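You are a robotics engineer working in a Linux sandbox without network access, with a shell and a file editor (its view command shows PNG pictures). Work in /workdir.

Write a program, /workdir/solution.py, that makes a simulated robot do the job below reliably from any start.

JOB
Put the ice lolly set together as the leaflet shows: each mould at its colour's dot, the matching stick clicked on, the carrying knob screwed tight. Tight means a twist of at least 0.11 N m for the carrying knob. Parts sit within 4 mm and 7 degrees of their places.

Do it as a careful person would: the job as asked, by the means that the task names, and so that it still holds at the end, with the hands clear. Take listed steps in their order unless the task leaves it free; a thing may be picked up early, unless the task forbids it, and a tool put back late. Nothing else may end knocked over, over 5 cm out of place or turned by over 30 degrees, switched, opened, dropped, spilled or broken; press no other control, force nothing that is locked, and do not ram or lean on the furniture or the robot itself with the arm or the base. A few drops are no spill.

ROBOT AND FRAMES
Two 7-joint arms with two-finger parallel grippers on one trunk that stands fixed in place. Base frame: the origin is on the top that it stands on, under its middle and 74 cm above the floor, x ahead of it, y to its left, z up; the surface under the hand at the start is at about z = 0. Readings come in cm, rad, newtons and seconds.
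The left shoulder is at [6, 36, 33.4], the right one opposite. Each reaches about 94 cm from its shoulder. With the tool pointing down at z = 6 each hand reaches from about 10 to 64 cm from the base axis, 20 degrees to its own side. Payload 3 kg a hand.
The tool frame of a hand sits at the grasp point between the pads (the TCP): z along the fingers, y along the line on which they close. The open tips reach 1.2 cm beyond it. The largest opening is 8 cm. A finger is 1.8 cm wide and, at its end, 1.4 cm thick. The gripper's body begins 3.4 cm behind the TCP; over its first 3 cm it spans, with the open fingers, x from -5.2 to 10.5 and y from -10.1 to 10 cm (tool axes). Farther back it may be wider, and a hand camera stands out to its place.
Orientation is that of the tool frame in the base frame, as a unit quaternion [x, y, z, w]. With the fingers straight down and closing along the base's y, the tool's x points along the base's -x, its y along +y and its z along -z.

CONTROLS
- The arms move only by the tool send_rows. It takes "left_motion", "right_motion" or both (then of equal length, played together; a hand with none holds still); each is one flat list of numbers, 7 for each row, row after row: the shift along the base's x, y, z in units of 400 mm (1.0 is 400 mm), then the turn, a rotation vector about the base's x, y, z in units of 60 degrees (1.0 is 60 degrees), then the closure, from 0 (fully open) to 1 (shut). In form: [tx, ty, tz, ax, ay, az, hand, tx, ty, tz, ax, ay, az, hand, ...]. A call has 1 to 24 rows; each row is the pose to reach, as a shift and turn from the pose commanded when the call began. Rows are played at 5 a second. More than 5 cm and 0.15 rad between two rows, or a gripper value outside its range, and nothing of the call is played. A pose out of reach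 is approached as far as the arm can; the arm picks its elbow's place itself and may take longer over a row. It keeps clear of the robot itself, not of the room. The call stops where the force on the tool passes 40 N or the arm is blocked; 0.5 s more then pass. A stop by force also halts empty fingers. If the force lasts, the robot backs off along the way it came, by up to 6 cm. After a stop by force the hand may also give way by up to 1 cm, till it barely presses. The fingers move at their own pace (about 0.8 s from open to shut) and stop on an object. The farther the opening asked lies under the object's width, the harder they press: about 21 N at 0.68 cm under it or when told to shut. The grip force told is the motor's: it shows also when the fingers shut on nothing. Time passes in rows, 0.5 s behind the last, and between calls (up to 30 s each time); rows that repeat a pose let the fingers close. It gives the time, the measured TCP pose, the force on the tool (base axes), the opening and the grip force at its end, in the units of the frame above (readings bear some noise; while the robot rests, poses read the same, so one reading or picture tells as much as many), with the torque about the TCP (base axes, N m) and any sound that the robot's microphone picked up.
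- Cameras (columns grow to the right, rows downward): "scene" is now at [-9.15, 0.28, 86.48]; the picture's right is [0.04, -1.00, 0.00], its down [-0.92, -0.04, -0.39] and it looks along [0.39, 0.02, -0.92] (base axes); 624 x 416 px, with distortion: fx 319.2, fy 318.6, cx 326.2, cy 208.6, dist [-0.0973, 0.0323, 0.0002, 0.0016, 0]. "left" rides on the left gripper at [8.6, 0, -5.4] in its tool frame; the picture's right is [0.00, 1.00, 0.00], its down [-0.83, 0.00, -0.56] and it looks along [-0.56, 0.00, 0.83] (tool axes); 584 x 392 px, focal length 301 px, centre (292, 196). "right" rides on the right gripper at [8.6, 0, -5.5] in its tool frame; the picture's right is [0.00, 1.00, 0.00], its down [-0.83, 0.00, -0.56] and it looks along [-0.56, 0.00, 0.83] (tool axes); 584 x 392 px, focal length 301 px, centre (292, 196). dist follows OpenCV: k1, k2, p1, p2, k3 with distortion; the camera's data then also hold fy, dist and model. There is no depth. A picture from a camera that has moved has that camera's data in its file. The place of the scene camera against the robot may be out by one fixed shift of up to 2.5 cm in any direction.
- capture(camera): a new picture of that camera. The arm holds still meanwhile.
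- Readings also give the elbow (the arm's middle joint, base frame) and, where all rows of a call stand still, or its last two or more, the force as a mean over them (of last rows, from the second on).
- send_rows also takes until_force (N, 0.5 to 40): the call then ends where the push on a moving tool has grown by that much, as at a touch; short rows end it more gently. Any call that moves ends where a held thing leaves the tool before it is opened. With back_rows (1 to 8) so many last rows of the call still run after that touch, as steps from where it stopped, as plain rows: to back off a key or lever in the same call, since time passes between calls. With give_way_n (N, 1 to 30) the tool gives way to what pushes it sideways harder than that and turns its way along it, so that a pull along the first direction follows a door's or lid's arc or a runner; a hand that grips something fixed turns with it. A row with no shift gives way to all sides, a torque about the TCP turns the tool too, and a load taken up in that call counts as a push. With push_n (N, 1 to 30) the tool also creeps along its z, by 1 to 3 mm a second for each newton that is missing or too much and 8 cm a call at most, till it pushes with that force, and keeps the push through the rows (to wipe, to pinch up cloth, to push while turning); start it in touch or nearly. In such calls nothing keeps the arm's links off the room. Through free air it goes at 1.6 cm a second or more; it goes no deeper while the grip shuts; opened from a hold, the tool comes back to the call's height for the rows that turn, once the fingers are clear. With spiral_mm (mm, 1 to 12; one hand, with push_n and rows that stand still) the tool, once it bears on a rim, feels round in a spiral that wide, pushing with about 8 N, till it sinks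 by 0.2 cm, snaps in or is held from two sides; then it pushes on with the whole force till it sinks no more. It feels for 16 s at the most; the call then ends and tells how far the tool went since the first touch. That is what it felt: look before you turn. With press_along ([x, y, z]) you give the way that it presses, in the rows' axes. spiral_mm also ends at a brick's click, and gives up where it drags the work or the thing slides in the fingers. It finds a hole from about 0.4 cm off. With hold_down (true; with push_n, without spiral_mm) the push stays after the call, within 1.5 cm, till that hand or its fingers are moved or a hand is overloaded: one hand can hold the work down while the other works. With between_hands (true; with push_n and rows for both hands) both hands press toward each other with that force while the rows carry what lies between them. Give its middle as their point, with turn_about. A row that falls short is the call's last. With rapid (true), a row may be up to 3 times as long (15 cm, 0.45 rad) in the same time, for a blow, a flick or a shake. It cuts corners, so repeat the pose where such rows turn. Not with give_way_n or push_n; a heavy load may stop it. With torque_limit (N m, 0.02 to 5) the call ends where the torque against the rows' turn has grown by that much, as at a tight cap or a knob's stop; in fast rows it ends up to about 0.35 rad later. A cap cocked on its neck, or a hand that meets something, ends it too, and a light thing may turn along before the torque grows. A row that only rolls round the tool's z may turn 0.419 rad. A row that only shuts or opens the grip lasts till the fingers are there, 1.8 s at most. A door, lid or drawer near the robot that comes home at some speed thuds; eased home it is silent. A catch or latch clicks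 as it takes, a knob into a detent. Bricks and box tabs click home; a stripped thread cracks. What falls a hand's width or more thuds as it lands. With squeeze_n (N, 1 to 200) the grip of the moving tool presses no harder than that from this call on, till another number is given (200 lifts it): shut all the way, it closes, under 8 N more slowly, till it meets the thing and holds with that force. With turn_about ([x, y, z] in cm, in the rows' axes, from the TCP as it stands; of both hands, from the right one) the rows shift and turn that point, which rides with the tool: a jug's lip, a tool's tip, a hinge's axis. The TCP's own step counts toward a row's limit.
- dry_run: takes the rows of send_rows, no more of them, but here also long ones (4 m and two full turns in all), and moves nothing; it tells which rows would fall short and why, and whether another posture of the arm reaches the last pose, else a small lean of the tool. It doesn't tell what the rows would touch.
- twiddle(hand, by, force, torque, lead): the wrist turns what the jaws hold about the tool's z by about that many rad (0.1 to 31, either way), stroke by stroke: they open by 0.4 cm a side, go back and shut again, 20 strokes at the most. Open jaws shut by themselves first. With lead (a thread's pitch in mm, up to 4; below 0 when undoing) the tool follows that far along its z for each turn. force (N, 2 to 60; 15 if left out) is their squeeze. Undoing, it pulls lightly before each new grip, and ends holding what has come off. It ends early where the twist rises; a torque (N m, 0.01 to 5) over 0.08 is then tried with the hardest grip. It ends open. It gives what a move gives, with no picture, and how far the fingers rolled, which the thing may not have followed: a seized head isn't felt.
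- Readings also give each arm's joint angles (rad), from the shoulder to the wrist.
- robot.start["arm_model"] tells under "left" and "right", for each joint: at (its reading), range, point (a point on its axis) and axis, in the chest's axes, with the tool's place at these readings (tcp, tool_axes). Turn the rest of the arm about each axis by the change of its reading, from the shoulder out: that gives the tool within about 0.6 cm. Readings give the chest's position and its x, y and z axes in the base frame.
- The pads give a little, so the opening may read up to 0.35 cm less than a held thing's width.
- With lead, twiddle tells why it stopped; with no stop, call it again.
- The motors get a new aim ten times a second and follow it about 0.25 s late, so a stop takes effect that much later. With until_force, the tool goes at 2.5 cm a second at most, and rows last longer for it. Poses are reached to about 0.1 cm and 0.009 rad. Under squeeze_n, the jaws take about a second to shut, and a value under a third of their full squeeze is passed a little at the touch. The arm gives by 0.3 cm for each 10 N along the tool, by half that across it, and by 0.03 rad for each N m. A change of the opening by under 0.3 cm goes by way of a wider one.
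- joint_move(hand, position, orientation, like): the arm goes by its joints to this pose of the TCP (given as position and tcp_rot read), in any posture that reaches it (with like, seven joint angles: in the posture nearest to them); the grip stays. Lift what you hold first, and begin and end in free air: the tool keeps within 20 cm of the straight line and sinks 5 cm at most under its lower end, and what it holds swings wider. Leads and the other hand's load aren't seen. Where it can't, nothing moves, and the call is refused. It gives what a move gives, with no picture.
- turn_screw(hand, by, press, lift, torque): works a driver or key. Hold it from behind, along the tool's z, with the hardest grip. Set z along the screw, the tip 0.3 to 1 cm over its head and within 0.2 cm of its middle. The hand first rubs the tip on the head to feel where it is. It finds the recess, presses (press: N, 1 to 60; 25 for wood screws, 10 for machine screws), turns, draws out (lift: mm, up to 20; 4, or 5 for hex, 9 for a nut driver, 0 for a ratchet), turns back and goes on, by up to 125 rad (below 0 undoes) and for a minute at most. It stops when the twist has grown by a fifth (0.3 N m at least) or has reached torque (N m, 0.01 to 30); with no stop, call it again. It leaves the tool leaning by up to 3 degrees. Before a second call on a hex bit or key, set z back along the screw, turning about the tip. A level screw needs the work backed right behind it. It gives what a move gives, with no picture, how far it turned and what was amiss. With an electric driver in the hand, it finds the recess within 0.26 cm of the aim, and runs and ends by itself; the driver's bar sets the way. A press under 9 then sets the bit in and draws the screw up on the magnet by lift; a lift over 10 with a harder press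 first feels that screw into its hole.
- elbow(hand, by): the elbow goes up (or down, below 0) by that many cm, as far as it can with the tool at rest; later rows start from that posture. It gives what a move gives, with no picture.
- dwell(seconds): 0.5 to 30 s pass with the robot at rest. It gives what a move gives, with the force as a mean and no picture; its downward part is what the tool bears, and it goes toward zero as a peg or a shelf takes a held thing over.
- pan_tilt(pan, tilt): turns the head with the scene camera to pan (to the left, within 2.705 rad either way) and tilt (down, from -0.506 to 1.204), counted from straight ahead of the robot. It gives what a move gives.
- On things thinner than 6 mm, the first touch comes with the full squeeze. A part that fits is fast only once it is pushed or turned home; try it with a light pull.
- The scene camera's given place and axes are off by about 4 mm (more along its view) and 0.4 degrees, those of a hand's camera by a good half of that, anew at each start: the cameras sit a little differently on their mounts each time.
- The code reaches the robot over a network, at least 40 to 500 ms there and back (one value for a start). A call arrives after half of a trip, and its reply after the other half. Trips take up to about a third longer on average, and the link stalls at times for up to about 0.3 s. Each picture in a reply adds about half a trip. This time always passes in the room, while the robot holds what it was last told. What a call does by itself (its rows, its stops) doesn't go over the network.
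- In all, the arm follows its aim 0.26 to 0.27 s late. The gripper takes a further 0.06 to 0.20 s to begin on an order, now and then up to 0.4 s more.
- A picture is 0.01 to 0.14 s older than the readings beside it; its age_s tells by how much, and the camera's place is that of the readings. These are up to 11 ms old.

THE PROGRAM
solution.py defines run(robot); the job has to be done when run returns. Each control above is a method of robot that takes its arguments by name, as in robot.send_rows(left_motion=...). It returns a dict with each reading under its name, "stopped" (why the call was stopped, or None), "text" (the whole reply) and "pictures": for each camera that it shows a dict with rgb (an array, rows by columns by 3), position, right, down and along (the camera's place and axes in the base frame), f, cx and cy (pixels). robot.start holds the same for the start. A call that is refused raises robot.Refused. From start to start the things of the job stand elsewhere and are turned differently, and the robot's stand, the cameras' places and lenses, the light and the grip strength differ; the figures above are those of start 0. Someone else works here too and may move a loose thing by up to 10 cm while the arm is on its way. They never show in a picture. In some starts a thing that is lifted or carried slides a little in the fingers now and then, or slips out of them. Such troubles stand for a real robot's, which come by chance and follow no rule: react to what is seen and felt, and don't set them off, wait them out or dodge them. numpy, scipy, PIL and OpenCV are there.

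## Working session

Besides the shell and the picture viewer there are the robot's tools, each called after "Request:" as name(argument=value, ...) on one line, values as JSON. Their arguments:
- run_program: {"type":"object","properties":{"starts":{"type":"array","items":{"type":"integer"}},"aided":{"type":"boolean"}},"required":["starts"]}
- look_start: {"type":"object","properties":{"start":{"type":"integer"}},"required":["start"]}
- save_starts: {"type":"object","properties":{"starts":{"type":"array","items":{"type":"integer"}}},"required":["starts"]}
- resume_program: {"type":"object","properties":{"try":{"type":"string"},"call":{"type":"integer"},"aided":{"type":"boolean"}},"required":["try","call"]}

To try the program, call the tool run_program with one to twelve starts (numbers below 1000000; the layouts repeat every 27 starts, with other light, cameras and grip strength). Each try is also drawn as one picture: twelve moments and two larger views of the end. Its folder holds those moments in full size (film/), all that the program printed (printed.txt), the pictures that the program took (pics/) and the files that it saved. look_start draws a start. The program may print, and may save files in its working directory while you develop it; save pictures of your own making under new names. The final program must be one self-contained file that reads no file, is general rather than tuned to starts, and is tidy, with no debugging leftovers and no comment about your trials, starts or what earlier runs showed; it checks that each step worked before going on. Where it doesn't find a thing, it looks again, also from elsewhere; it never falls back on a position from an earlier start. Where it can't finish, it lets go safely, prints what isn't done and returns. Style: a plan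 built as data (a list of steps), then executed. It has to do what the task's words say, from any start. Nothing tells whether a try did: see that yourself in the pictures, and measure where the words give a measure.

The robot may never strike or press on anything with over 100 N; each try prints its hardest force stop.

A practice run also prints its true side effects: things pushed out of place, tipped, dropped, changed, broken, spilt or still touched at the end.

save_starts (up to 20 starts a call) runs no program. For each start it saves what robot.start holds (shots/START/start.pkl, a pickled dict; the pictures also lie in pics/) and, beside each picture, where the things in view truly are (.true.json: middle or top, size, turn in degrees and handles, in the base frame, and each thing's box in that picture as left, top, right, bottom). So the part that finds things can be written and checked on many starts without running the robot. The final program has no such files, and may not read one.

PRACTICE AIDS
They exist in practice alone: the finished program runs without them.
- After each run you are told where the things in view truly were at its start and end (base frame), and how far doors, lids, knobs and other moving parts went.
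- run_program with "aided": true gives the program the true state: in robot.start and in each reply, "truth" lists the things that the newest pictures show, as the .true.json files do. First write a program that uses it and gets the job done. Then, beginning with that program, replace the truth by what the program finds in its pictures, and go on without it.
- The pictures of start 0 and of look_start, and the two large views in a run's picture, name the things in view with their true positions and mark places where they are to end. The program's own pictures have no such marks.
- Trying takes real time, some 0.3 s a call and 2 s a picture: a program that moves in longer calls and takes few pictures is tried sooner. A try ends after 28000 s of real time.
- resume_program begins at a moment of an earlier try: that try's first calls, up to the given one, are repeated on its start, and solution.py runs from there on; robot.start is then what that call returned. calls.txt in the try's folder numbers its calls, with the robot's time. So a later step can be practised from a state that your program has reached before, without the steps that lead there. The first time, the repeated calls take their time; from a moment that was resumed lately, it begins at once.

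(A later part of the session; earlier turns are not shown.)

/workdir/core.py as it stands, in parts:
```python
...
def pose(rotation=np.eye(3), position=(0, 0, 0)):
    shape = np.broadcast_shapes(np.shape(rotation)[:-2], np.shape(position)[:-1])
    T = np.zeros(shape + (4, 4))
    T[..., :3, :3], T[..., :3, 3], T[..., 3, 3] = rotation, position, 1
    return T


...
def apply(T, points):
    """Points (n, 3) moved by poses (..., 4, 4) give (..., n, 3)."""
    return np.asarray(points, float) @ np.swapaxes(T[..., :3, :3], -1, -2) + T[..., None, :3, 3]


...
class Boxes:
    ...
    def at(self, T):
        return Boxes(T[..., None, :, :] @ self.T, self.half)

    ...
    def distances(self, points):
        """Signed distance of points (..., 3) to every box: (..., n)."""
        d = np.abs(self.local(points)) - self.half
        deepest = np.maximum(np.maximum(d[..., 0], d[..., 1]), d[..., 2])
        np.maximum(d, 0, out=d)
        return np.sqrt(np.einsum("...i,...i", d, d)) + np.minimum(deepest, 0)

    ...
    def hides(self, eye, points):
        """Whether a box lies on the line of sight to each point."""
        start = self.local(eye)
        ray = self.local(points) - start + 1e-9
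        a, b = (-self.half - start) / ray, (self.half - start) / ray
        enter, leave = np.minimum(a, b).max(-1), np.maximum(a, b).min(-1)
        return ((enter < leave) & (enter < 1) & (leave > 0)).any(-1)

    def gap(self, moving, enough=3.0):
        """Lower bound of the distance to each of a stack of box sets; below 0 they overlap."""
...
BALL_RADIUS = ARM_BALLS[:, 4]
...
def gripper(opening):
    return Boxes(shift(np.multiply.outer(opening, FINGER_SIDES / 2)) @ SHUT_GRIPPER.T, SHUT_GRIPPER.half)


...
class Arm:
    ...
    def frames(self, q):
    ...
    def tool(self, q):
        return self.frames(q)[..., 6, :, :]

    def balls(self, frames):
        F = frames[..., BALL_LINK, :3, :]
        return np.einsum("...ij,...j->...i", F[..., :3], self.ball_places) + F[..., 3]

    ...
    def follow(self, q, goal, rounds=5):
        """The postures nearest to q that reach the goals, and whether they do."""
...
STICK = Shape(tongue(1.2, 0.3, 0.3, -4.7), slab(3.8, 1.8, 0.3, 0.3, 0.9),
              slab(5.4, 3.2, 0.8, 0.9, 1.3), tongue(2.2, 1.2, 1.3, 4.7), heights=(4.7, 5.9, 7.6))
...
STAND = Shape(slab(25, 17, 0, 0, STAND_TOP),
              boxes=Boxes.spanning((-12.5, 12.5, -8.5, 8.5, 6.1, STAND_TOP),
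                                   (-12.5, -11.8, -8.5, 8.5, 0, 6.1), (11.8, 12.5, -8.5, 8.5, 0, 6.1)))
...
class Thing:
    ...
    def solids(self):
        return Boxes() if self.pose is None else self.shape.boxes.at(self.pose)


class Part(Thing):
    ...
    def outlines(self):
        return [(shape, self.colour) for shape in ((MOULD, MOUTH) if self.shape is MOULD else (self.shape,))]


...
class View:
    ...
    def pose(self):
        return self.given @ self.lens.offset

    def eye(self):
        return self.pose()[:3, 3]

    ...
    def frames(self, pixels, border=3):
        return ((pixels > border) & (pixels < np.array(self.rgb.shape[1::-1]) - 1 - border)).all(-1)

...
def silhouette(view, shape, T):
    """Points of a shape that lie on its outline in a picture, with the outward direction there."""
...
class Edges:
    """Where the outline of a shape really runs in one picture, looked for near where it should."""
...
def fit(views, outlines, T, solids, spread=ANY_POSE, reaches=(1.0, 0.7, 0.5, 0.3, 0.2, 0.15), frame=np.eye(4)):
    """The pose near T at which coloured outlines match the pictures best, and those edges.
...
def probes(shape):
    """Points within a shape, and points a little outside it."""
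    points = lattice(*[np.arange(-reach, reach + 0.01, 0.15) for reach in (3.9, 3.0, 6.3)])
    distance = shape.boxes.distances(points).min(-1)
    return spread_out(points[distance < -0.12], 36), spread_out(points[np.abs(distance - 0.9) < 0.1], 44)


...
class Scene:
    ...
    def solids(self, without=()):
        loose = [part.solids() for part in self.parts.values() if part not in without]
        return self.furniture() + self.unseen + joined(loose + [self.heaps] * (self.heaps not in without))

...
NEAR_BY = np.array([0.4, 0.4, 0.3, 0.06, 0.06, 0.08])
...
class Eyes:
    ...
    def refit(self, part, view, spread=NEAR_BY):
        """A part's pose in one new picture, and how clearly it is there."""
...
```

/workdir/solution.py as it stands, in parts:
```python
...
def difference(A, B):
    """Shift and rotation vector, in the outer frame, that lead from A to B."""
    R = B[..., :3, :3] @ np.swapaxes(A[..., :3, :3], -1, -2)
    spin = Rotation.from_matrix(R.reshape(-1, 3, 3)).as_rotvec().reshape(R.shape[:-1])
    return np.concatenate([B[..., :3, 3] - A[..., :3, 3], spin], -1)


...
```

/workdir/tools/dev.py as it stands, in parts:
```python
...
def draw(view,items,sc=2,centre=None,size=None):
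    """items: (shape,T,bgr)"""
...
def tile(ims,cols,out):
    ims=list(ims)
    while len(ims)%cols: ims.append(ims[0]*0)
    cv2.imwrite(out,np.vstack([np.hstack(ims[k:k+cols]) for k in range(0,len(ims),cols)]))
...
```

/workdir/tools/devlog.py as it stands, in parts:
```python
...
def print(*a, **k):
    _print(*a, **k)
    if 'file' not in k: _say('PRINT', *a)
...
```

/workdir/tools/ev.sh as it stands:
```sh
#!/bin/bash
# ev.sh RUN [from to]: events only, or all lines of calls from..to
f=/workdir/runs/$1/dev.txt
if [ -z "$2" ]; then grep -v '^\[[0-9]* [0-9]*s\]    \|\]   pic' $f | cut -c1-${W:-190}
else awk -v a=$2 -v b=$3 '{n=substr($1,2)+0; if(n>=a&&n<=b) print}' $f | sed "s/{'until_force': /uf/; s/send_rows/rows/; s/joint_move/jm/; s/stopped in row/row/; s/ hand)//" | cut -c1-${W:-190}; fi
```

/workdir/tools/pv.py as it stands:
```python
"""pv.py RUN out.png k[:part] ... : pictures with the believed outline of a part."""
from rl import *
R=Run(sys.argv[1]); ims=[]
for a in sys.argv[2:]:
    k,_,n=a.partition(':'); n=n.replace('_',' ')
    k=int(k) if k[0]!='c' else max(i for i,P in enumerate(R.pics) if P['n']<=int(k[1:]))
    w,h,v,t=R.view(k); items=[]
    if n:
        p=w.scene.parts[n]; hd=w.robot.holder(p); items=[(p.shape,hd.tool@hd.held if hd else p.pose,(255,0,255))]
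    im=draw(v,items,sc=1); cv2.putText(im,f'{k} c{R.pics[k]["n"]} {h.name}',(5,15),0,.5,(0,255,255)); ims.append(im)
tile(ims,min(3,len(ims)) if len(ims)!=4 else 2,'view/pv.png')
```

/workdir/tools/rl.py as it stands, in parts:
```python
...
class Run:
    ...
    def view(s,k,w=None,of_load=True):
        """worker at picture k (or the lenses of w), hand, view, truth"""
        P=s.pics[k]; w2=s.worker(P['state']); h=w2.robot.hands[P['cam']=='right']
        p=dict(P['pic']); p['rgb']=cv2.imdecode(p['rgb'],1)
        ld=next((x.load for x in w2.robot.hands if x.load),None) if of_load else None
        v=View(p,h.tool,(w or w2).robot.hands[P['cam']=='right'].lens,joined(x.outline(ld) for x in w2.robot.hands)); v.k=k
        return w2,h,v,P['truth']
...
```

View /workdir/view/pv.png

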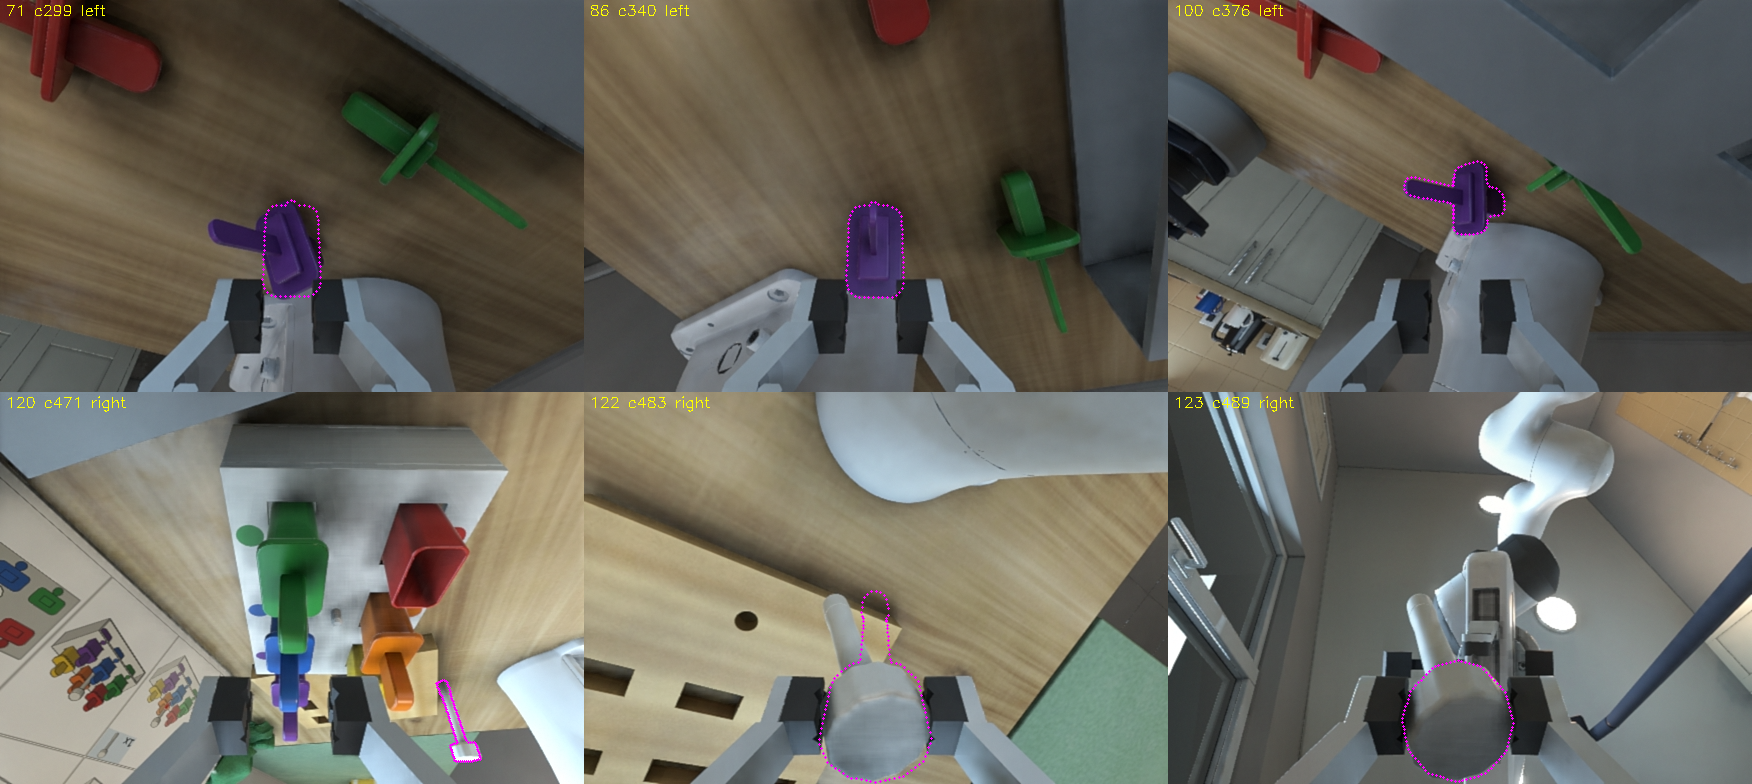

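```bash
cd /workdir && tools/ev.sh 021_start24 300 319; echo; tools/ev.sh 021_start3 268 281; ./py tools/pv.py 021_start24 64:blue_stick 65:blue_stick 66:blue_stick; cp view/pv.png view/a.png;  ./py tools/pv.py 021_start3 61:red_stick 62:red_stick 63:red_stick; python3 -c "
import cv2,numpy as np
cv2.imwrite('view/pv.png',np.vstack([cv2.imread('view/a.png'),cv2.imread('view/pv.png')]))"
```

```text
[300 630s]    jm left [ 46.26 -16.72  26.89] o 2.67 F [0.4, -0.4, 0.1] Tz 0.04     
[301 632s]    jm left [ 46.31 -16.73  12.92] o 2.67 F [-0.5, 0.3, -0.1] Tz -0.03     
[302 632s]   pic 64 left
[302 632s] refit blue stick 0.95 moved [-0.01 -0.01  0.01 -0.    0.01 -0.01] ERR [0.06 0.1  0.1 ] tilt 106/106 yaw -2 (0.1s)
[302 632s] pick blue stick left z1.1 w5.4 p90 s0.9 k0 q[0.91 1.12 0.01 0.93 0.16 1.35 0.96] (1.9s)
[303 636s]    rows left [ 46.3 -16.7  12.9] o 6.74 F [0.3, 0.4, 1.0] Tz -0.01     
[304 639s]    jm left [ 49.84 -21.04  23.44] o 6.74 F [-0.6, -0.5, 0.1] Tz 0.04     
[305 641s]    jm left [ 48.14 -23.89   7.27] o 6.74 F [0.4, 0.6, -0.5] Tz -0.01     
[306 641s]   pic 65 left
[306 641s] refit blue stick 0.97 moved [-0.02 -0.   -0.34 -0.1  -0.03  0.03] ERR [ 0.06  0.11 -0.24] tilt 105/106 yaw 0 (0.1s)
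[307 643s]    rows left [ 48.   -23.27   7.05] o 6.74 F [-0.4, -0.5, 0.2] Tz 0.01     
[308 646s]    rows left [ 46.74 -23.39   2.24] o 6.74 F [0.4, 0.2, -0.4] Tz -0.01 uf3.0}    
[309 648s]    rows left [ 46.67 -23.39   2.23] o 5.35 F [-0.2, 0.7, -0.2] Tz -0.02     
[310 649s]    rows left [ 46.67 -23.39   2.23] o 5.35 F [-0.5, 0.6, -0.8] Tz -0.01 uf10}    
[311 651s]    rows left [ 46.61 -23.41   4.83] o 5.35 F [-0.1, 0.4, -0.3] Tz -0.02 uf10}    
[312 653s]    rows left [ 46.73 -23.39   7.86] o 5.35 F [-0.2, -1.2, -2.6] Tz 0.06 uf10}    
[313 653s]   pic 66 left
[313 653s] inspect blue stick 0.54 held [1.27 0.06 0.83] z[-0.99 -0.01 -0.14] ERR [-0.11  0.02 -0.01] tilt 97/102 yaw 0 (1.3s)
[313 653s] passing z-3.4 w1.2 p105 s0.0 k0 (1.3s)
[314 658s]    rows right [ 43.28 -36.03  64.37] o 2.56 F [0.8, 0.1, 0.1] Tz -0.02     
[315 660s]    jm left [ 39.29 -21.55  25.67] o 5.35 F [0.5, 0.1, 0.1] Tz 0.02     
[316 663s]    jm left [ 32.76 -11.14  25.81] o 5.35 F [0.1, -0.9, 0.0] Tz -0.01     
[317 666s]    jm right [ 38.3  -17.13  25.44] o 2.56 F [0.2, 0.9, -0.4] Tz -0.01     
[318 666s]   pic 67 left
[319 666s]   pic 68 right
[319 666s] inspect blue stick 0.8 held [1.13 0.06 1.11] z[-0.94 -0.03 -0.34] ERR [ 0.01 -0.03 -0.  ] tilt 105/106 yaw -0 (0.3s)

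[268 511s]   pic 61 left
[268 511s] refit green stick 0.94 moved [ 0.02  0.03 -0.07 -0.16  0.02 -0.04] ERR [-0.05  0.01  0.01] tilt 106/106 yaw -1 (0.1s)
[269 513s]    rows left [ 18.8 -19.5   8.8] o 2.37 F [0.4, 0.9, -0.2] Tz -0.02     
[270 516s]    rows left [ 18.92 -19.93   3.88] o 2.37 F [0.7, -0.6, 0.8] Tz 0.01 uf3.0}    
[271 517s]    rows left [ 18.94 -19.96   3.95] o 0.3 F [1.8, -0.3, 3.3] Tz 0.03     
[272 518s]    rows left [ 18.92 -19.96   3.95] o 0.3 F [0.3, 0.1, 3.2] Tz -0.01 uf10}    
[273 520s]    rows left [ 18.87 -19.91   6.32] o 0.3 F [0.5, 0.2, -0.4] Tz -0.02 uf10}    
[274 522s]    rows left [ 18.86 -19.85   9.22] o 0.3 F [-0.2, 0.2, -2.7] Tz -0.01 uf10}    
[275 522s]   pic 62 left
[275 522s] inspect green stick 0.68 held [-0.02 -1.02  2.34] z[-0.01  1.   -0.02] ERR [-0.   -0.02  0.1 ] tilt 90/88 yaw -0 (1.6s)
[275 522s] passing z3.1 w2.2 p15 s0.0 k0 (1.7s)
[276 527s]    rows right [ 43.23 -35.99  64.34] o 3.62 F [0.2, -0.4, -0.3] Tz 0.0     
[277 531s]    jm left [ 34.02 -11.71  28.6 ] o 0.3 F [-0.1, 0.3, -0.4] Tz 0.0     DQ like [ 1.1  -0.07 -0.07  2.44 -0.48  0.34 -0.64] got [ 0.91 -0.07  0.12  2.44 -0.45  0.33 -0.67]
[278 537s]    jm right [ 34.71 -32.39  40.57] o 3.62 F [0.0, -0.7, -0.4] Tz -0.01     
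[279 539s]    jm right [ 40.59 -15.75  28.66] o 3.62 F [-0.7, -0.1, 0.7] Tz 0.03     
[280 539s]   pic 63 left
[281 539s]   pic 64 right
[281 539s] inspect green stick 0.88 held [-0.08 -1.04  2.41] z[ 0.    1.   -0.02] ERR [0.01 0.01 0.07] tilt 61/61 yaw 2 (0.4s)
```

View /workdir/view/pv.png

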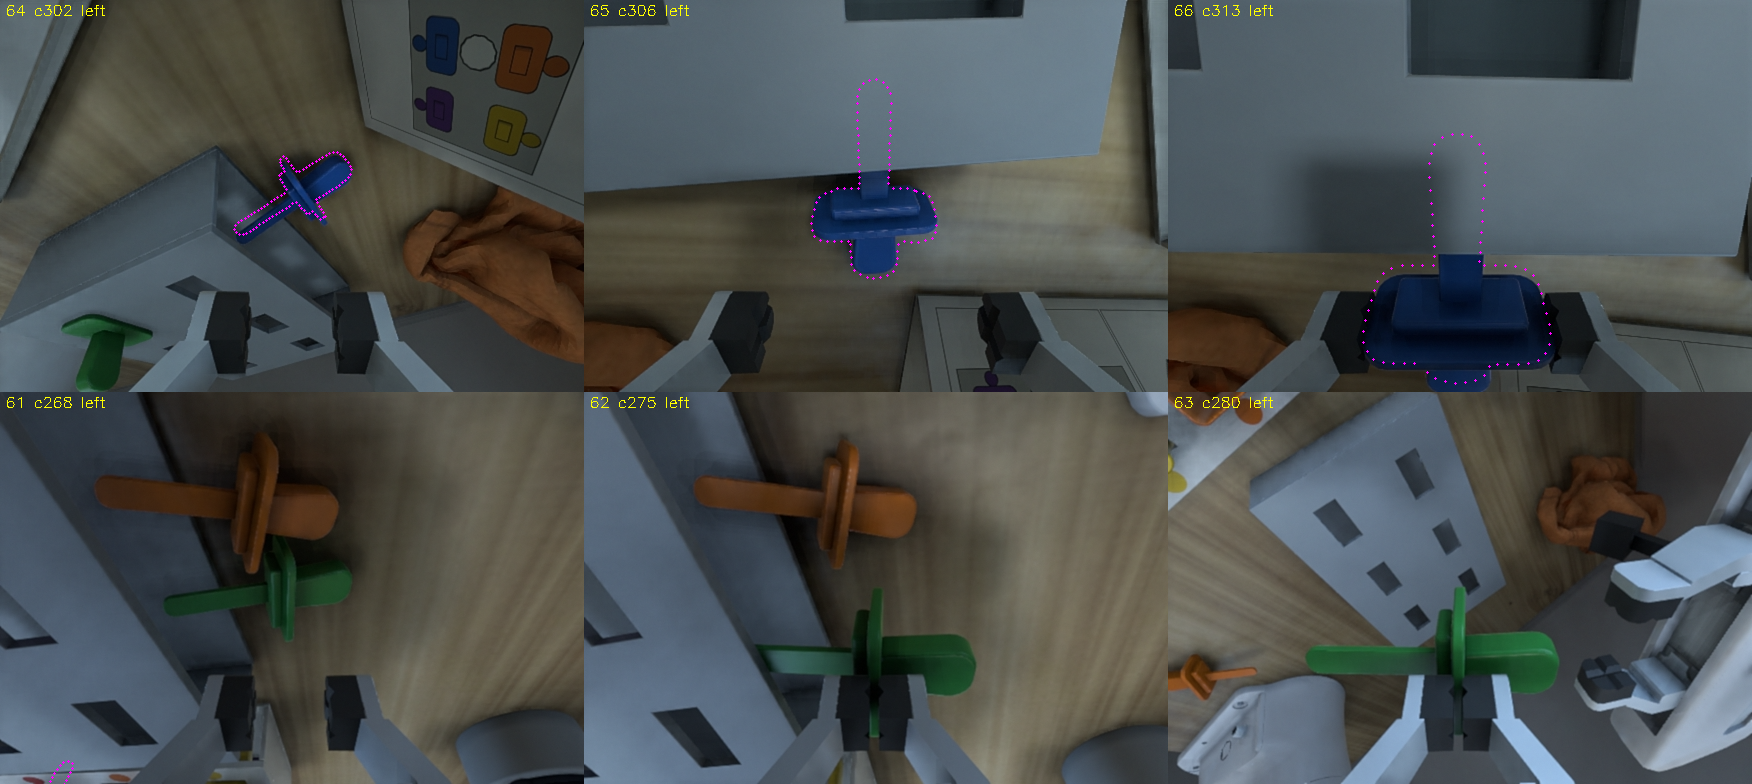

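```bash
cd /workdir && tools/ev.sh 021_start0 292 299; echo; tools/ev.sh 021_start6 | sed -n '/pick yellow stick/,/reach\./p'; tools/ev.sh 021_start6 228 235;  ./py tools/pv.py 021_start6 c222:yellow_stick c224:yellow_stick c228:yellow_stick c235:yellow_stick c243:yellow_stick c250:yellow_stick
```

```text
[292 630s]    jm left [ 19.31 -25.26  15.75] o 1.16 F [-0.3, 0.1, -0.3] Tz -0.02     
[293 630s]   pic 69 left
[293 630s] refit purple stick 0.93 moved [-0.05 -0.04 -0.02 -0.01  0.   -0.  ] ERR [ 0.03 -0.05 -0.01] tilt 119/120 yaw -1 (0.1s)
[294 633s]    jm left [ 19.95 -30.52  13.96] o 1.16 F [-0.1, 0.1, -0.8] Tz 0.02     
[295 633s]   pic 70 left
[295 633s] refit purple stick 0.93 moved [-0.03  0.02 -0.03  0.01  0.01  0.02] ERR [ 0.03 -0.   -0.04] tilt 119/120 yaw 2 (0.1s)
[295 633s] pick purple stick left z-3.4 w0.3 p120 s0.0 k0 q[ 0.88  0.59  0.51  1.98 -0.43  0.68 -1.01] (1.1s)
[296 636s]    rows left [ 19.88 -30.55  13.98] o 1.66 F [0.1, 0.1, -0.3] Tz -0.01     
[297 641s]    jm left [ 28.74 -24.88  19.18] o 1.66 F [0.6, 1.1, 0.1] Tz 0.01     
[298 643s]    jm left [ 17.77 -23.51   9.66] o 1.66 F [0.0, 0.0, 0.9] Tz -0.02     
[299 643s]   pic 71 left
[299 643s] refit purple stick 0.00 moved [-0.24  0.15  0.08 -0.02  0.02  0.03] ERR [ 0.32 -0.57  0.06] tilt 118/120 yaw -37 (0.1s)
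[299 643s] PRINT Trying to click the purple stick on: the purple stick is not where it was.

[168 323s] pick yellow stick right z-3.4 w0.3 p135 s0.0 k45 q[ 0.06  0.24  0.01  2.49 -0.32  0.75 -0.99] (15.7s)
[173 345s] refit yellow stick 0.86 moved [ 0.04 -0.04  0.14 -0.06 -0.02 -0.  ] ERR [-0.01  0.    0.06] tilt 104/106 yaw -1 (0.1s)
[173 345s] PRINT Trying to click the yellow stick on: there is less room than it seemed.
[173 345s] pick yellow stick right z-3.4 w0.3 p120 s0.0 k30 q[-0.06  0.36  0.04  2.28 -0.03  1.02 -1.13] (2.6s)
[176 351s] refit yellow stick 0.86 moved [-0.02 -0.03  0.    0.01 -0.   -0.  ] ERR [-0.03 -0.03  0.06] tilt 105/106 yaw -1 (0.1s)
[180 357s] PRINT Trying to click the yellow stick on: the fingers did not get all the way in.
[180 357s] pick yellow stick right z-3.4 w0.3 p120 s0.0 k45 q[ 0.09  0.32 -0.07  2.35 -0.08  0.94 -0.79] (3.3s)
[183 362s] refit yellow stick 0.85 moved [-0.01  0.02  0.03 -0.02 -0.02 -0.02] ERR [-0.04 -0.11  0.09] tilt 104/105 yaw -1 (0.1s)
[187 368s] PRINT Trying to click the yellow stick on: the fingers did not get all the way in.
[187 368s] pick yellow stick right z0.8 w1.0 p90 s0.9 k30 q[-0.38  0.44  0.01  2.2   0.39  1.21 -0.62] (3.5s)
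[192 377s] refit yellow stick 0.88 moved [-0.03  0.07 -0.19  0.04 -0.03 -0.02] ERR [-0.07  0.06 -0.09] tilt 107/106 yaw -4 (0.1s)
[192 377s] PRINT Trying to click the yellow stick on: there is less room than it seemed.
[192 377s] PRINT Trying to click the yellow stick on: no grip that an arm can reach.
[228 452s]   pic 48 right
[228 452s] refit red stick 0.94 moved [-0.14 -0.02 -0.11  0.08 -0.01  0.02] ERR [-0.17 -0.03 -0.08] tilt 76/76 yaw 1 (0.1s)
[229 454s]    rows right [ 49.83 -40.91   7.29] o 3.58 F [-0.2, 0.0, 0.6] Tz 0.02     
[230 457s]    rows right [ 48.49 -41.14   2.45] o 3.58 F [-0.4, -0.3, 0.2] Tz 0.0 uf3.0}    
[231 458s]    rows right [ 48.49 -41.13   2.44] o 2.17 F [0.3, 0.0, -1.1] Tz 0.02     
[232 459s]    rows right [ 48.49 -41.13   2.44] o 2.17 F [-0.7, -1.0, 0.0] Tz -0.03 uf10}    
[233 461s]    rows right [ 48.42 -41.11   5.  ] o 2.17 F [-0.5, 0.0, -0.1] Tz 0.03 uf10}    
[234 463s]    rows right [ 48.44 -41.02   7.99] o 2.17 F [-0.1, 0.4, -0.1] Tz 0.02 uf10}    
[235 463s]   pic 49 right
[235 463s] inspect red stick 0.98 held [-2.89  0.    2.05] z[ 0.87  0.   -0.5 ] ERR [-0.28 -0.09 -0.11] tilt 76/76 yaw 1 (0.1s)
[235 463s] passing z-3.4 w0.3 p180 s0.0 k0 (1.9s)
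```

View /workdir/view/pv.png

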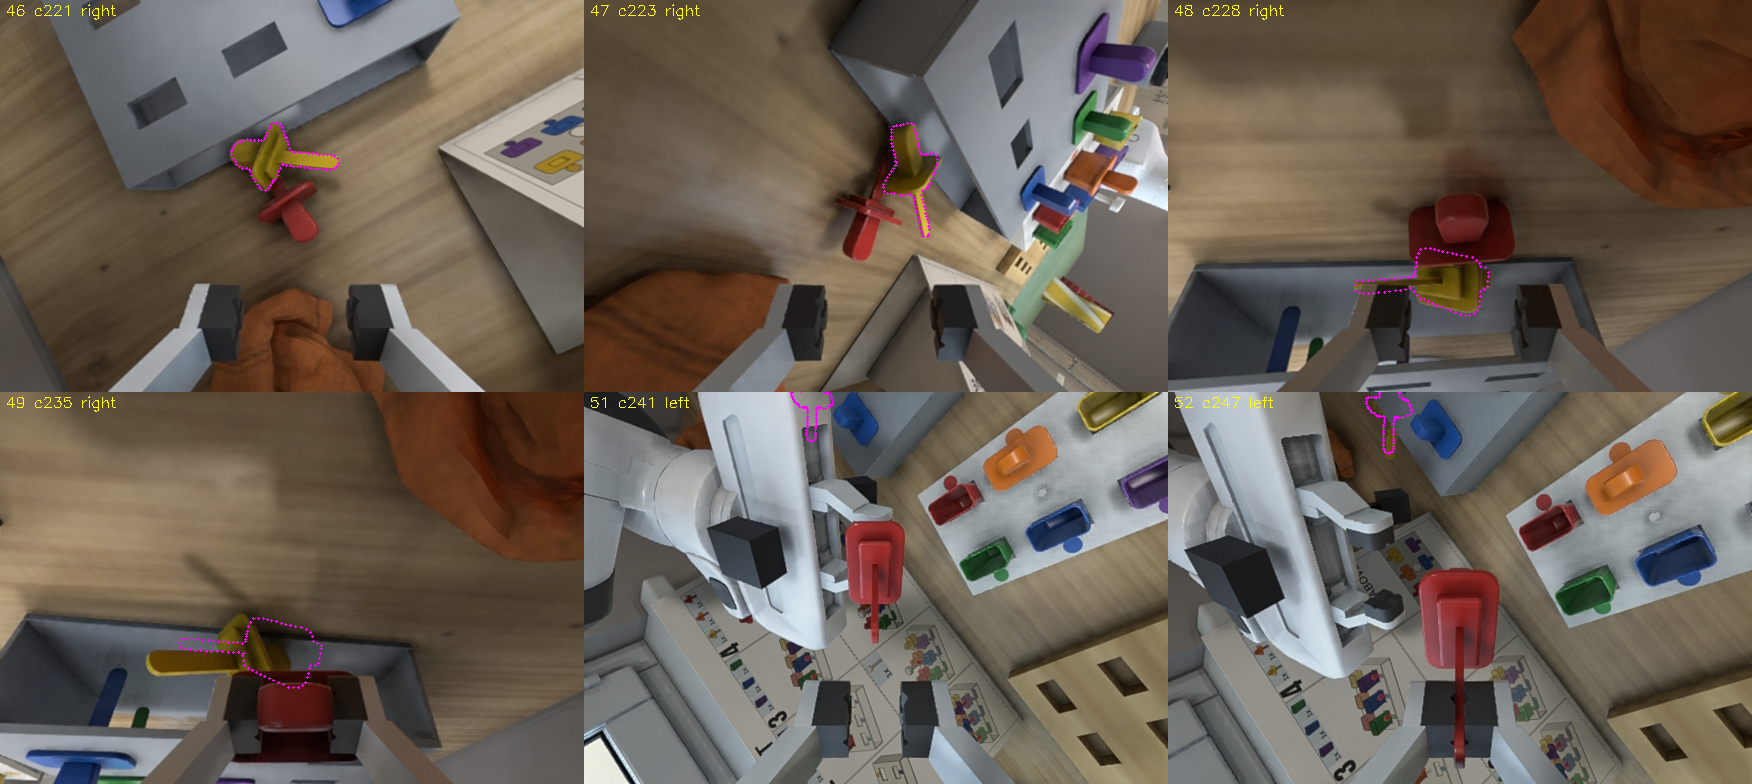

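```bash
cd /workdir && tools/ev.sh 021_start6 173 187 | cut -c1-150; cat > /tmp/t.py <<'EOF'
from rl import *
np.set_printoptions(precision=2,suppress=True,linewidth=200)
for n in (15,24,6,0,3,4):
    R=Run(f'021_start{n}'); st=next(e[2] for e in R.events if e[0]=='survey'); T={}
    for P in R.pics[:12]: T.update(P['truth'])
    for key,name in (('stand','drying stand'),('leaf','lolly leaflet')):
        t=T[name]; S=st[key]; print(n,key,S[:2,3]-t['centre'][:2],round((np.degrees(np.arctan2(S[1,0],S[0,0]))-t['yaw']+90)%180-90,1),t.get('size'),end=' | ')
    print(st['table'])
R=Run('021_start6'); ims=[]
for c in (176,183,192):
    k=max(i for i,P in enumerate(R.pics) if P['n']<=c); w,h,v,t=R.view(k); p=w.scene.parts['yellow stick']
    ims.append(draw(v,[(STAND,w.scene.stand.pose,(0,255,0)),(STICK,p.pose,(255,0,255))],sc=1))
tile(ims,3,'view/pv.png')
R=Run('021_start0'); k=86; w,h,v,t=R.view(k); p=w.scene.parts['purple stick']
T,e=fit([v],p.outlines(),p.pose,w.scene.solids([p]),NEAR_BY); print([(len(x.points),x.contrast.mean()) for x in e])
pts=apply(p.pose,probes(STICK)[0]); print(v.robot.hides(v.eye(),pts).mean(), w.scene.solids([p]).hides(v.eye(),pts).mean(), v.eye(), [i for i in range(len(w.scene.solids([p]))) if w.scene.solids([p])[[i]].hides(v.eye(),pts).any()], w.scene.stand.pose[:2,3], w.scene.stand.solids().distances(v.eye()))
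print(cv2.cvtColor(v.rgb[230:240,285:295]*v.lens.gains,cv2.COLOR_RGB2HSV).mean((0,1)))
EOF
./py /tmp/t.py
```

```text
[173 345s]   pic 38 right
[173 345s] refit yellow stick 0.86 moved [ 0.04 -0.04  0.14 -0.06 -0.02 -0.  ] ERR [-0.01  0.    0.06] tilt 104/106 yaw -1 (0.1s)
[173 345s] PRINT Trying to click the yellow stick on: there is less room than it seemed.
[173 345s] pick yellow stick right z-3.4 w0.3 p120 s0.0 k30 q[-0.06  0.36  0.04  2.28 -0.03  1.02 -1.13] (2.6s)
[174 349s]    rows right [ 46.44 -35.85   8.12] o 2.83 F [0.0, 0.4, 0.6] Tz -0.02     
[175 351s]    jm right [ 47.55 -37.     7.84] o 2.83 F [0.4, -0.1, -0.1] Tz 0.02     
[176 351s]   pic 39 right
[176 351s] refit yellow stick 0.86 moved [-0.02 -0.03  0.    0.01 -0.   -0.  ] ERR [-0.03 -0.03  0.06] tilt 105/106 yaw -1 (0.1s)
[177 352s]    rows right [ 47.53 -37.11   7.8 ] o 2.83 F [0.6, 0.7, 0.3] Tz -0.02     
[178 354s]    rows right [ 45.61 -37.13   4.78] o 2.82 F [0.3, 0.8, 0.6] Tz -0.04 uf3.0} row 6 (right: FORCE   
[179 355s]    rows right [ 45.62 -37.13   4.78] o 2.83 F [-0.2, 0.2, -0.1] Tz -0.04     
[180 357s]    rows right [ 48.21 -37.17   9.05] o 2.83 F [0.9, 0.3, -0.9] Tz 0.01     
[180 357s] PRINT Trying to click the yellow stick on: the fingers did not get all the way in.
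[180 357s] pick yellow stick right z-3.4 w0.3 p120 s0.0 k45 q[ 0.09  0.32 -0.07  2.35 -0.08  0.94 -0.79] (3.3s)
[181 361s]    rows right [ 48.19 -37.17   9.03] o 3.39 F [-0.1, 0.6, 0.1] Tz 0.0     
[182 362s]    jm right [ 47.24 -36.66   8.01] o 3.39 F [-0.1, 0.1, 0.5] Tz 0.04     
[183 362s]   pic 40 right
[183 362s] refit yellow stick 0.85 moved [-0.01  0.02  0.03 -0.02 -0.02 -0.02] ERR [-0.04 -0.11  0.09] tilt 104/105 yaw -1 (0.1s)
[184 364s]    rows right [ 47.26 -36.56   8.11] o 3.39 F [0.1, 0.5, 0.6] Tz -0.01     
[185 366s]    rows right [ 45.5  -37.07   4.63] o 3.39 F [0.2, -0.5, 0.9] Tz -0.01 uf3.0} row 7 (right: FORCE   
[186 367s]    rows right [ 45.5  -37.07   4.63] o 3.39 F [0.6, -0.6, -0.5] Tz 0.01     
[187 368s]    rows right [ 47.74 -36.42   9.12] o 3.39 F [0.3, -0.2, 0.3] Tz 0.0     
[187 368s] PRINT Trying to click the yellow stick on: the fingers did not get all the way in.
[187 368s] pick yellow stick right z0.8 w1.0 p90 s0.9 k30 q[-0.38  0.44  0.01  2.2   0.39  1.21 -0.62] (3.5s)
15 stand [ 0.12 -0.1 ] 0.5 [25.0, 17.0, 6.8] | 15 leaf [0.16 0.07] 0.2 [42.0, 19.3, 26.5] | (np.float32(73.75), np.float32(-60.25), np.float32(62.25))
24 stand [-0.01  0.05] -0.4 [25.0, 17.0, 6.8] | 24 leaf [0.14 0.11] -0.3 [42.0, 19.3, 26.5] | (np.float32(73.75), np.float32(-60.25), np.float32(62.25))
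6 stand [0.01 0.01] -0.3 [25.0, 17.0, 6.8] | 6 leaf [ 0.06 -0.16] 0.1 [42.0, 19.3, 26.5] | (np.float32(73.75), np.float32(-70.0), np.float32(52.25))
0 stand [0.   0.06] 0.1 [25.0, 17.0, 6.8] | 0 leaf [0.09 0.14] -0.0 [42.0, 19.3, 26.5] | (np.float32(74.0), np.float32(-55.25), np.float32(67.5))
3 stand [-0.01 -0.  ] -0.0 [25.0, 17.0, 6.8] | 3 leaf [0.04 0.15] -0.1 [42.0, 19.3, 26.5] | (np.float32(73.75), np.float32(-60.25), np.float32(62.0))
4 stand [-0.05 -0.1 ] -0.2 [25.0, 17.0, 6.8] | 4 leaf [0.11 0.02] -0.0 [42.0, 19.3, 26.5] | (np.float32(73.75), np.float32(-55.25), np.float32(67.25))
[(50, np.float32(0.99863553))]
0.027777777777777776 0.0 [ 19.59 -13.48  15.17] [] [ 34.5  -21.44] [10.54 22.66 11.75]
[263.03   0.49  89.78]
```

View /workdir/view/pv.png

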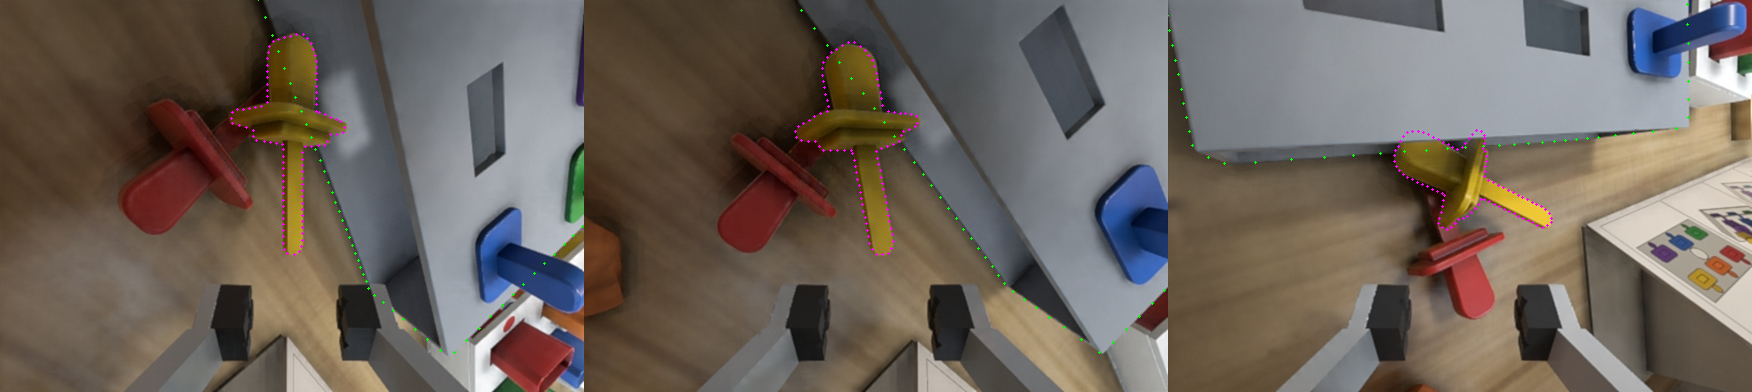

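```bash
cd /workdir && cat > /tmp/t.py <<'EOF'
from rl import *
np.set_printoptions(precision=2,suppress=True,linewidth=200)
R=Run('021_start0'); k=86; w,h,v,t=R.view(k); p=w.scene.parts['purple stick']
print(R.pics[k]['n'], w.eyes.refit(p,v)[1])
for reach in (1,.7,.5,.3,.2,.15):
    e=Edges(v,STICK,'purple',p.pose,w.scene.solids([p]),reach); print(len(silhouette(v,STICK,p.pose)[0]),len(e.points),e.contrast.mean())
pts,nor=silhouette(v,STICK,p.pose); P=apply(p.pose,pts)
print([ (i,int(v.robot[[i]].hides(v.eye(),P).sum())) for i in range(len(v.robot)) if v.robot[[i]].hides(v.eye(),P).any()], len(v.robot))
R=Run('021_start6')
for c,pos,o in ((176,[45.61,-37.13,4.78],2.82),(183,[45.5,-37.07,4.63],3.39)):
    k=max(i for i,P in enumerate(R.pics) if P['n']<=c); w,h,v,t=R.view(k); T=h.tool.copy(); T[:3,3]=pos; G=gripper(o).at(T)
    print(c,T[:3,:3].T)
    for n,s in [('stand',w.scene.stand.solids()),('leaf',w.scene.leaflet.solids()),('heap',w.scene.heaps)]+[(n,p.solids()) for n,p in w.scene.parts.items()]:
        if len(s):
            g=np.array([s.gap(G[[i]]) for i in range(len(G))])
            if g.min()<1.5: print('  ',n,g.clip(-9,9))
    F=h.arm.frames(h.arm.follow(h.q,T)[0]); print('   arm',(w.scene.solids().distances(h.arm.balls(F))[4:]-BALL_RADIUS[4:,None]).min(1))
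EOF
./py /tmp/t.py
```

```text
340 0.9986356127262116
58 48 0.98923606
58 48 0.98923606
58 48 0.98923606
58 48 0.98923606
58 48 0.98923606
58 48 0.98923606
[(40, 4), (43, 4)] 93
176 [[-0.37 -0.9   0.22]
 [-0.78  0.43  0.46]
 [-0.5   0.   -0.86]]
   red stick [-0.51  3.54  4.05  1.66  4.06  5.66  5.66  3.08 -0.52  0.87  1.47  1.69  2.73  2.1 ]
   yellow stick [3.64 3.82 5.3  5.74 6.17 8.03 7.89 3.73 0.87 1.88 2.87 1.09 2.7  3.05]
   arm [21.89 22.31 25.66 20.48 23.35 27.13 29.13 29.12 26.66 23.24 29.04 31.65 29.4  24.33 22.68 22.36 18.89 15.43 11.75  7.24  8.57 10.27  6.98  4.55  4.76  4.88]
183 [[-0.56 -0.74  0.36]
 [-0.7   0.66  0.28]
 [-0.44 -0.09 -0.89]]
   red stick [-0.31  3.75  4.26  1.9   4.07  3.03  5.67  3.49 -0.87  0.45  0.86  2.27  3.38  3.22]
   yellow stick [3.41 3.62 5.63 5.98 5.93 7.79 7.66 3.49 1.03 2.46 3.06 0.98 2.42 3.21]
   blue stick [1.35 8.86 9.   9.   9.   9.   9.   6.02 9.   9.   9.   4.69 4.61 4.6 ]
   arm [21.49 22.32 25.66 20.35 22.93 26.5  28.41 28.97 28.   24.94 30.74 29.72 30.33 25.25 23.71 23.29 20.33 17.18 13.83  9.18  9.6  10.77  6.92  3.19  3.78  4.08]
```

```bash
cd /workdir && cat > /tmp/t.py <<'EOF'
from rl import *
np.set_printoptions(precision=2,suppress=True,linewidth=200)
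R=Run('021_start0')
for k in (71,86):
    w,h,v,t=R.view(k); p=w.scene.parts['purple stick']
    T,s=w.eyes.refit(p,v); print(s,difference(p.pose,T))
    print({n:(None if q.pose is None else q.pose[:3,3].round(1).tolist(),round(float(q.match),2)) for n,q in w.scene.parts.items() if not q.is_set}, len(w.scene.heaps), w.scene.heaps.T[:,:3,3])
EOF
./py /tmp/t.py; grep -n "purple stick" runs/021_start0/dev.txt | sed -n 1,12p | cut -c1-160; diff <(sed -n '/^class Eyes/,/^class Worker/p' runs/021_start0/solution.py 2>/dev/null) <(sed -n '/^class Eyes/,/^class Worker/p' solution.py) | head; ls runs/021_start0
```

```text
0.5693530981958497 [-0.13  0.01 -0.14  0.12  0.06  0.08]
{'red stick': (None, 0.0), 'green stick': ([22.7, -28.1, 3.0], 0.82), 'blue stick': ([38.5, -13.7, 5.9], 0.83), 'purple stick': ([15.2, -24.8, 3.0], 0.9), 'knob': ([20.7, 36.5, 5.2], 0.74)} 6 [[ 63.02 -36.46   2.  ]
 [ 63.02 -36.46   2.  ]
 [ 63.02 -36.46   4.25]
 [ 59.67  47.82   2.  ]
 [ 59.67  47.82   2.  ]
 [ 59.67  47.82   4.25]]
0.9986356127262116 [-0.05 -0.01 -0.08 -0.01 -0.03 -0.01]
{'red stick': (None, 0.0), 'green stick': ([22.7, -28.1, 2.9], 0.85), 'blue stick': ([38.5, -13.6, 5.7], 0.77), 'purple stick': ([14.6, -24.1, 3.0], 0.93), 'knob': ([20.7, 36.4, 5.2], 0.76)} 6 [[ 62.77 -36.52   2.  ]
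 [ 62.77 -36.52   2.  ]
 [ 62.77 -36.52   4.25]
 [ 59.79  47.83   2.  ]
 [ 59.79  47.83   2.  ]
 [ 59.79  47.83   4.25]]
364:[293 630s] refit purple stick 0.93 moved [-0.05 -0.04 -0.02 -0.01  0.   -0.  ] ERR [ 0.03 -0.05 -0.01] tilt 119/120 yaw -1 (0.1s)
367:[295 633s] refit purple stick 0.93 moved [-0.03  0.02 -0.03  0.01  0.01  0.02] ERR [ 0.03 -0.   -0.04] tilt 119/120 yaw 2 (0.1s)
368:[295 633s] pick purple stick left z-3.4 w0.3 p120 s0.0 k0 q[ 0.88  0.59  0.51  1.98 -0.43  0.68 -1.01] (1.1s)
373:[299 643s] refit purple stick 0.00 moved [-0.24  0.15  0.08 -0.02  0.02  0.03] ERR [ 0.32 -0.57  0.06] tilt 118/120 yaw -37 (0.1s)
374:[299 643s] PRINT Trying to click the purple stick on: the purple stick is not where it was.
411:[334 716s] refit purple stick 1.00 moved [ 0.01 -0.02  0.01 -0.01 -0.01 -0.01] ERR [-0.03 -0.07 -0.07] tilt 119/120 yaw 0 (0.1s)
414:[336 721s] refit purple stick 0.99 moved [-0.12  0.03  0.02 -0.   -0.    0.01] ERR [-0.16 -0.02 -0.  ] tilt 119/120 yaw 3 (0.1s)
415:[336 721s] pick purple stick left z-3.4 w0.3 p120 s0.0 k0 q[ 1.1   0.49  0.29  2.09 -0.19  0.59 -0.47] (1.0s)
420:[340 727s] refit purple stick 0.00 moved [-0.01  0.03  0.   -0.01 -0.02  0.  ] ERR [-0.05 -0.02 -0.02] tilt 119/120 yaw 1 (0.1s)
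421:[340 727s] PRINT Trying to click the purple stick on: the purple stick is not where it was.
457:[374 804s] refit purple stick 1.00 moved [-0.01  0.01 -0.   -0.01 -0.   -0.01] ERR [-0.05  0.   -0.08] tilt 119/120 yaw 1 (0.1s)
460:[376 810s] refit purple stick 0.98 moved [-0.1  -0.03  0.01  0.   -0.    0.  ] ERR [-0.12 -0.04  0.  ] tilt 119/120 yaw 3 (0.1s)
calls.txt
dev.txt
film
film.png
log.pkl
pics
printed.txt
solution.py
```

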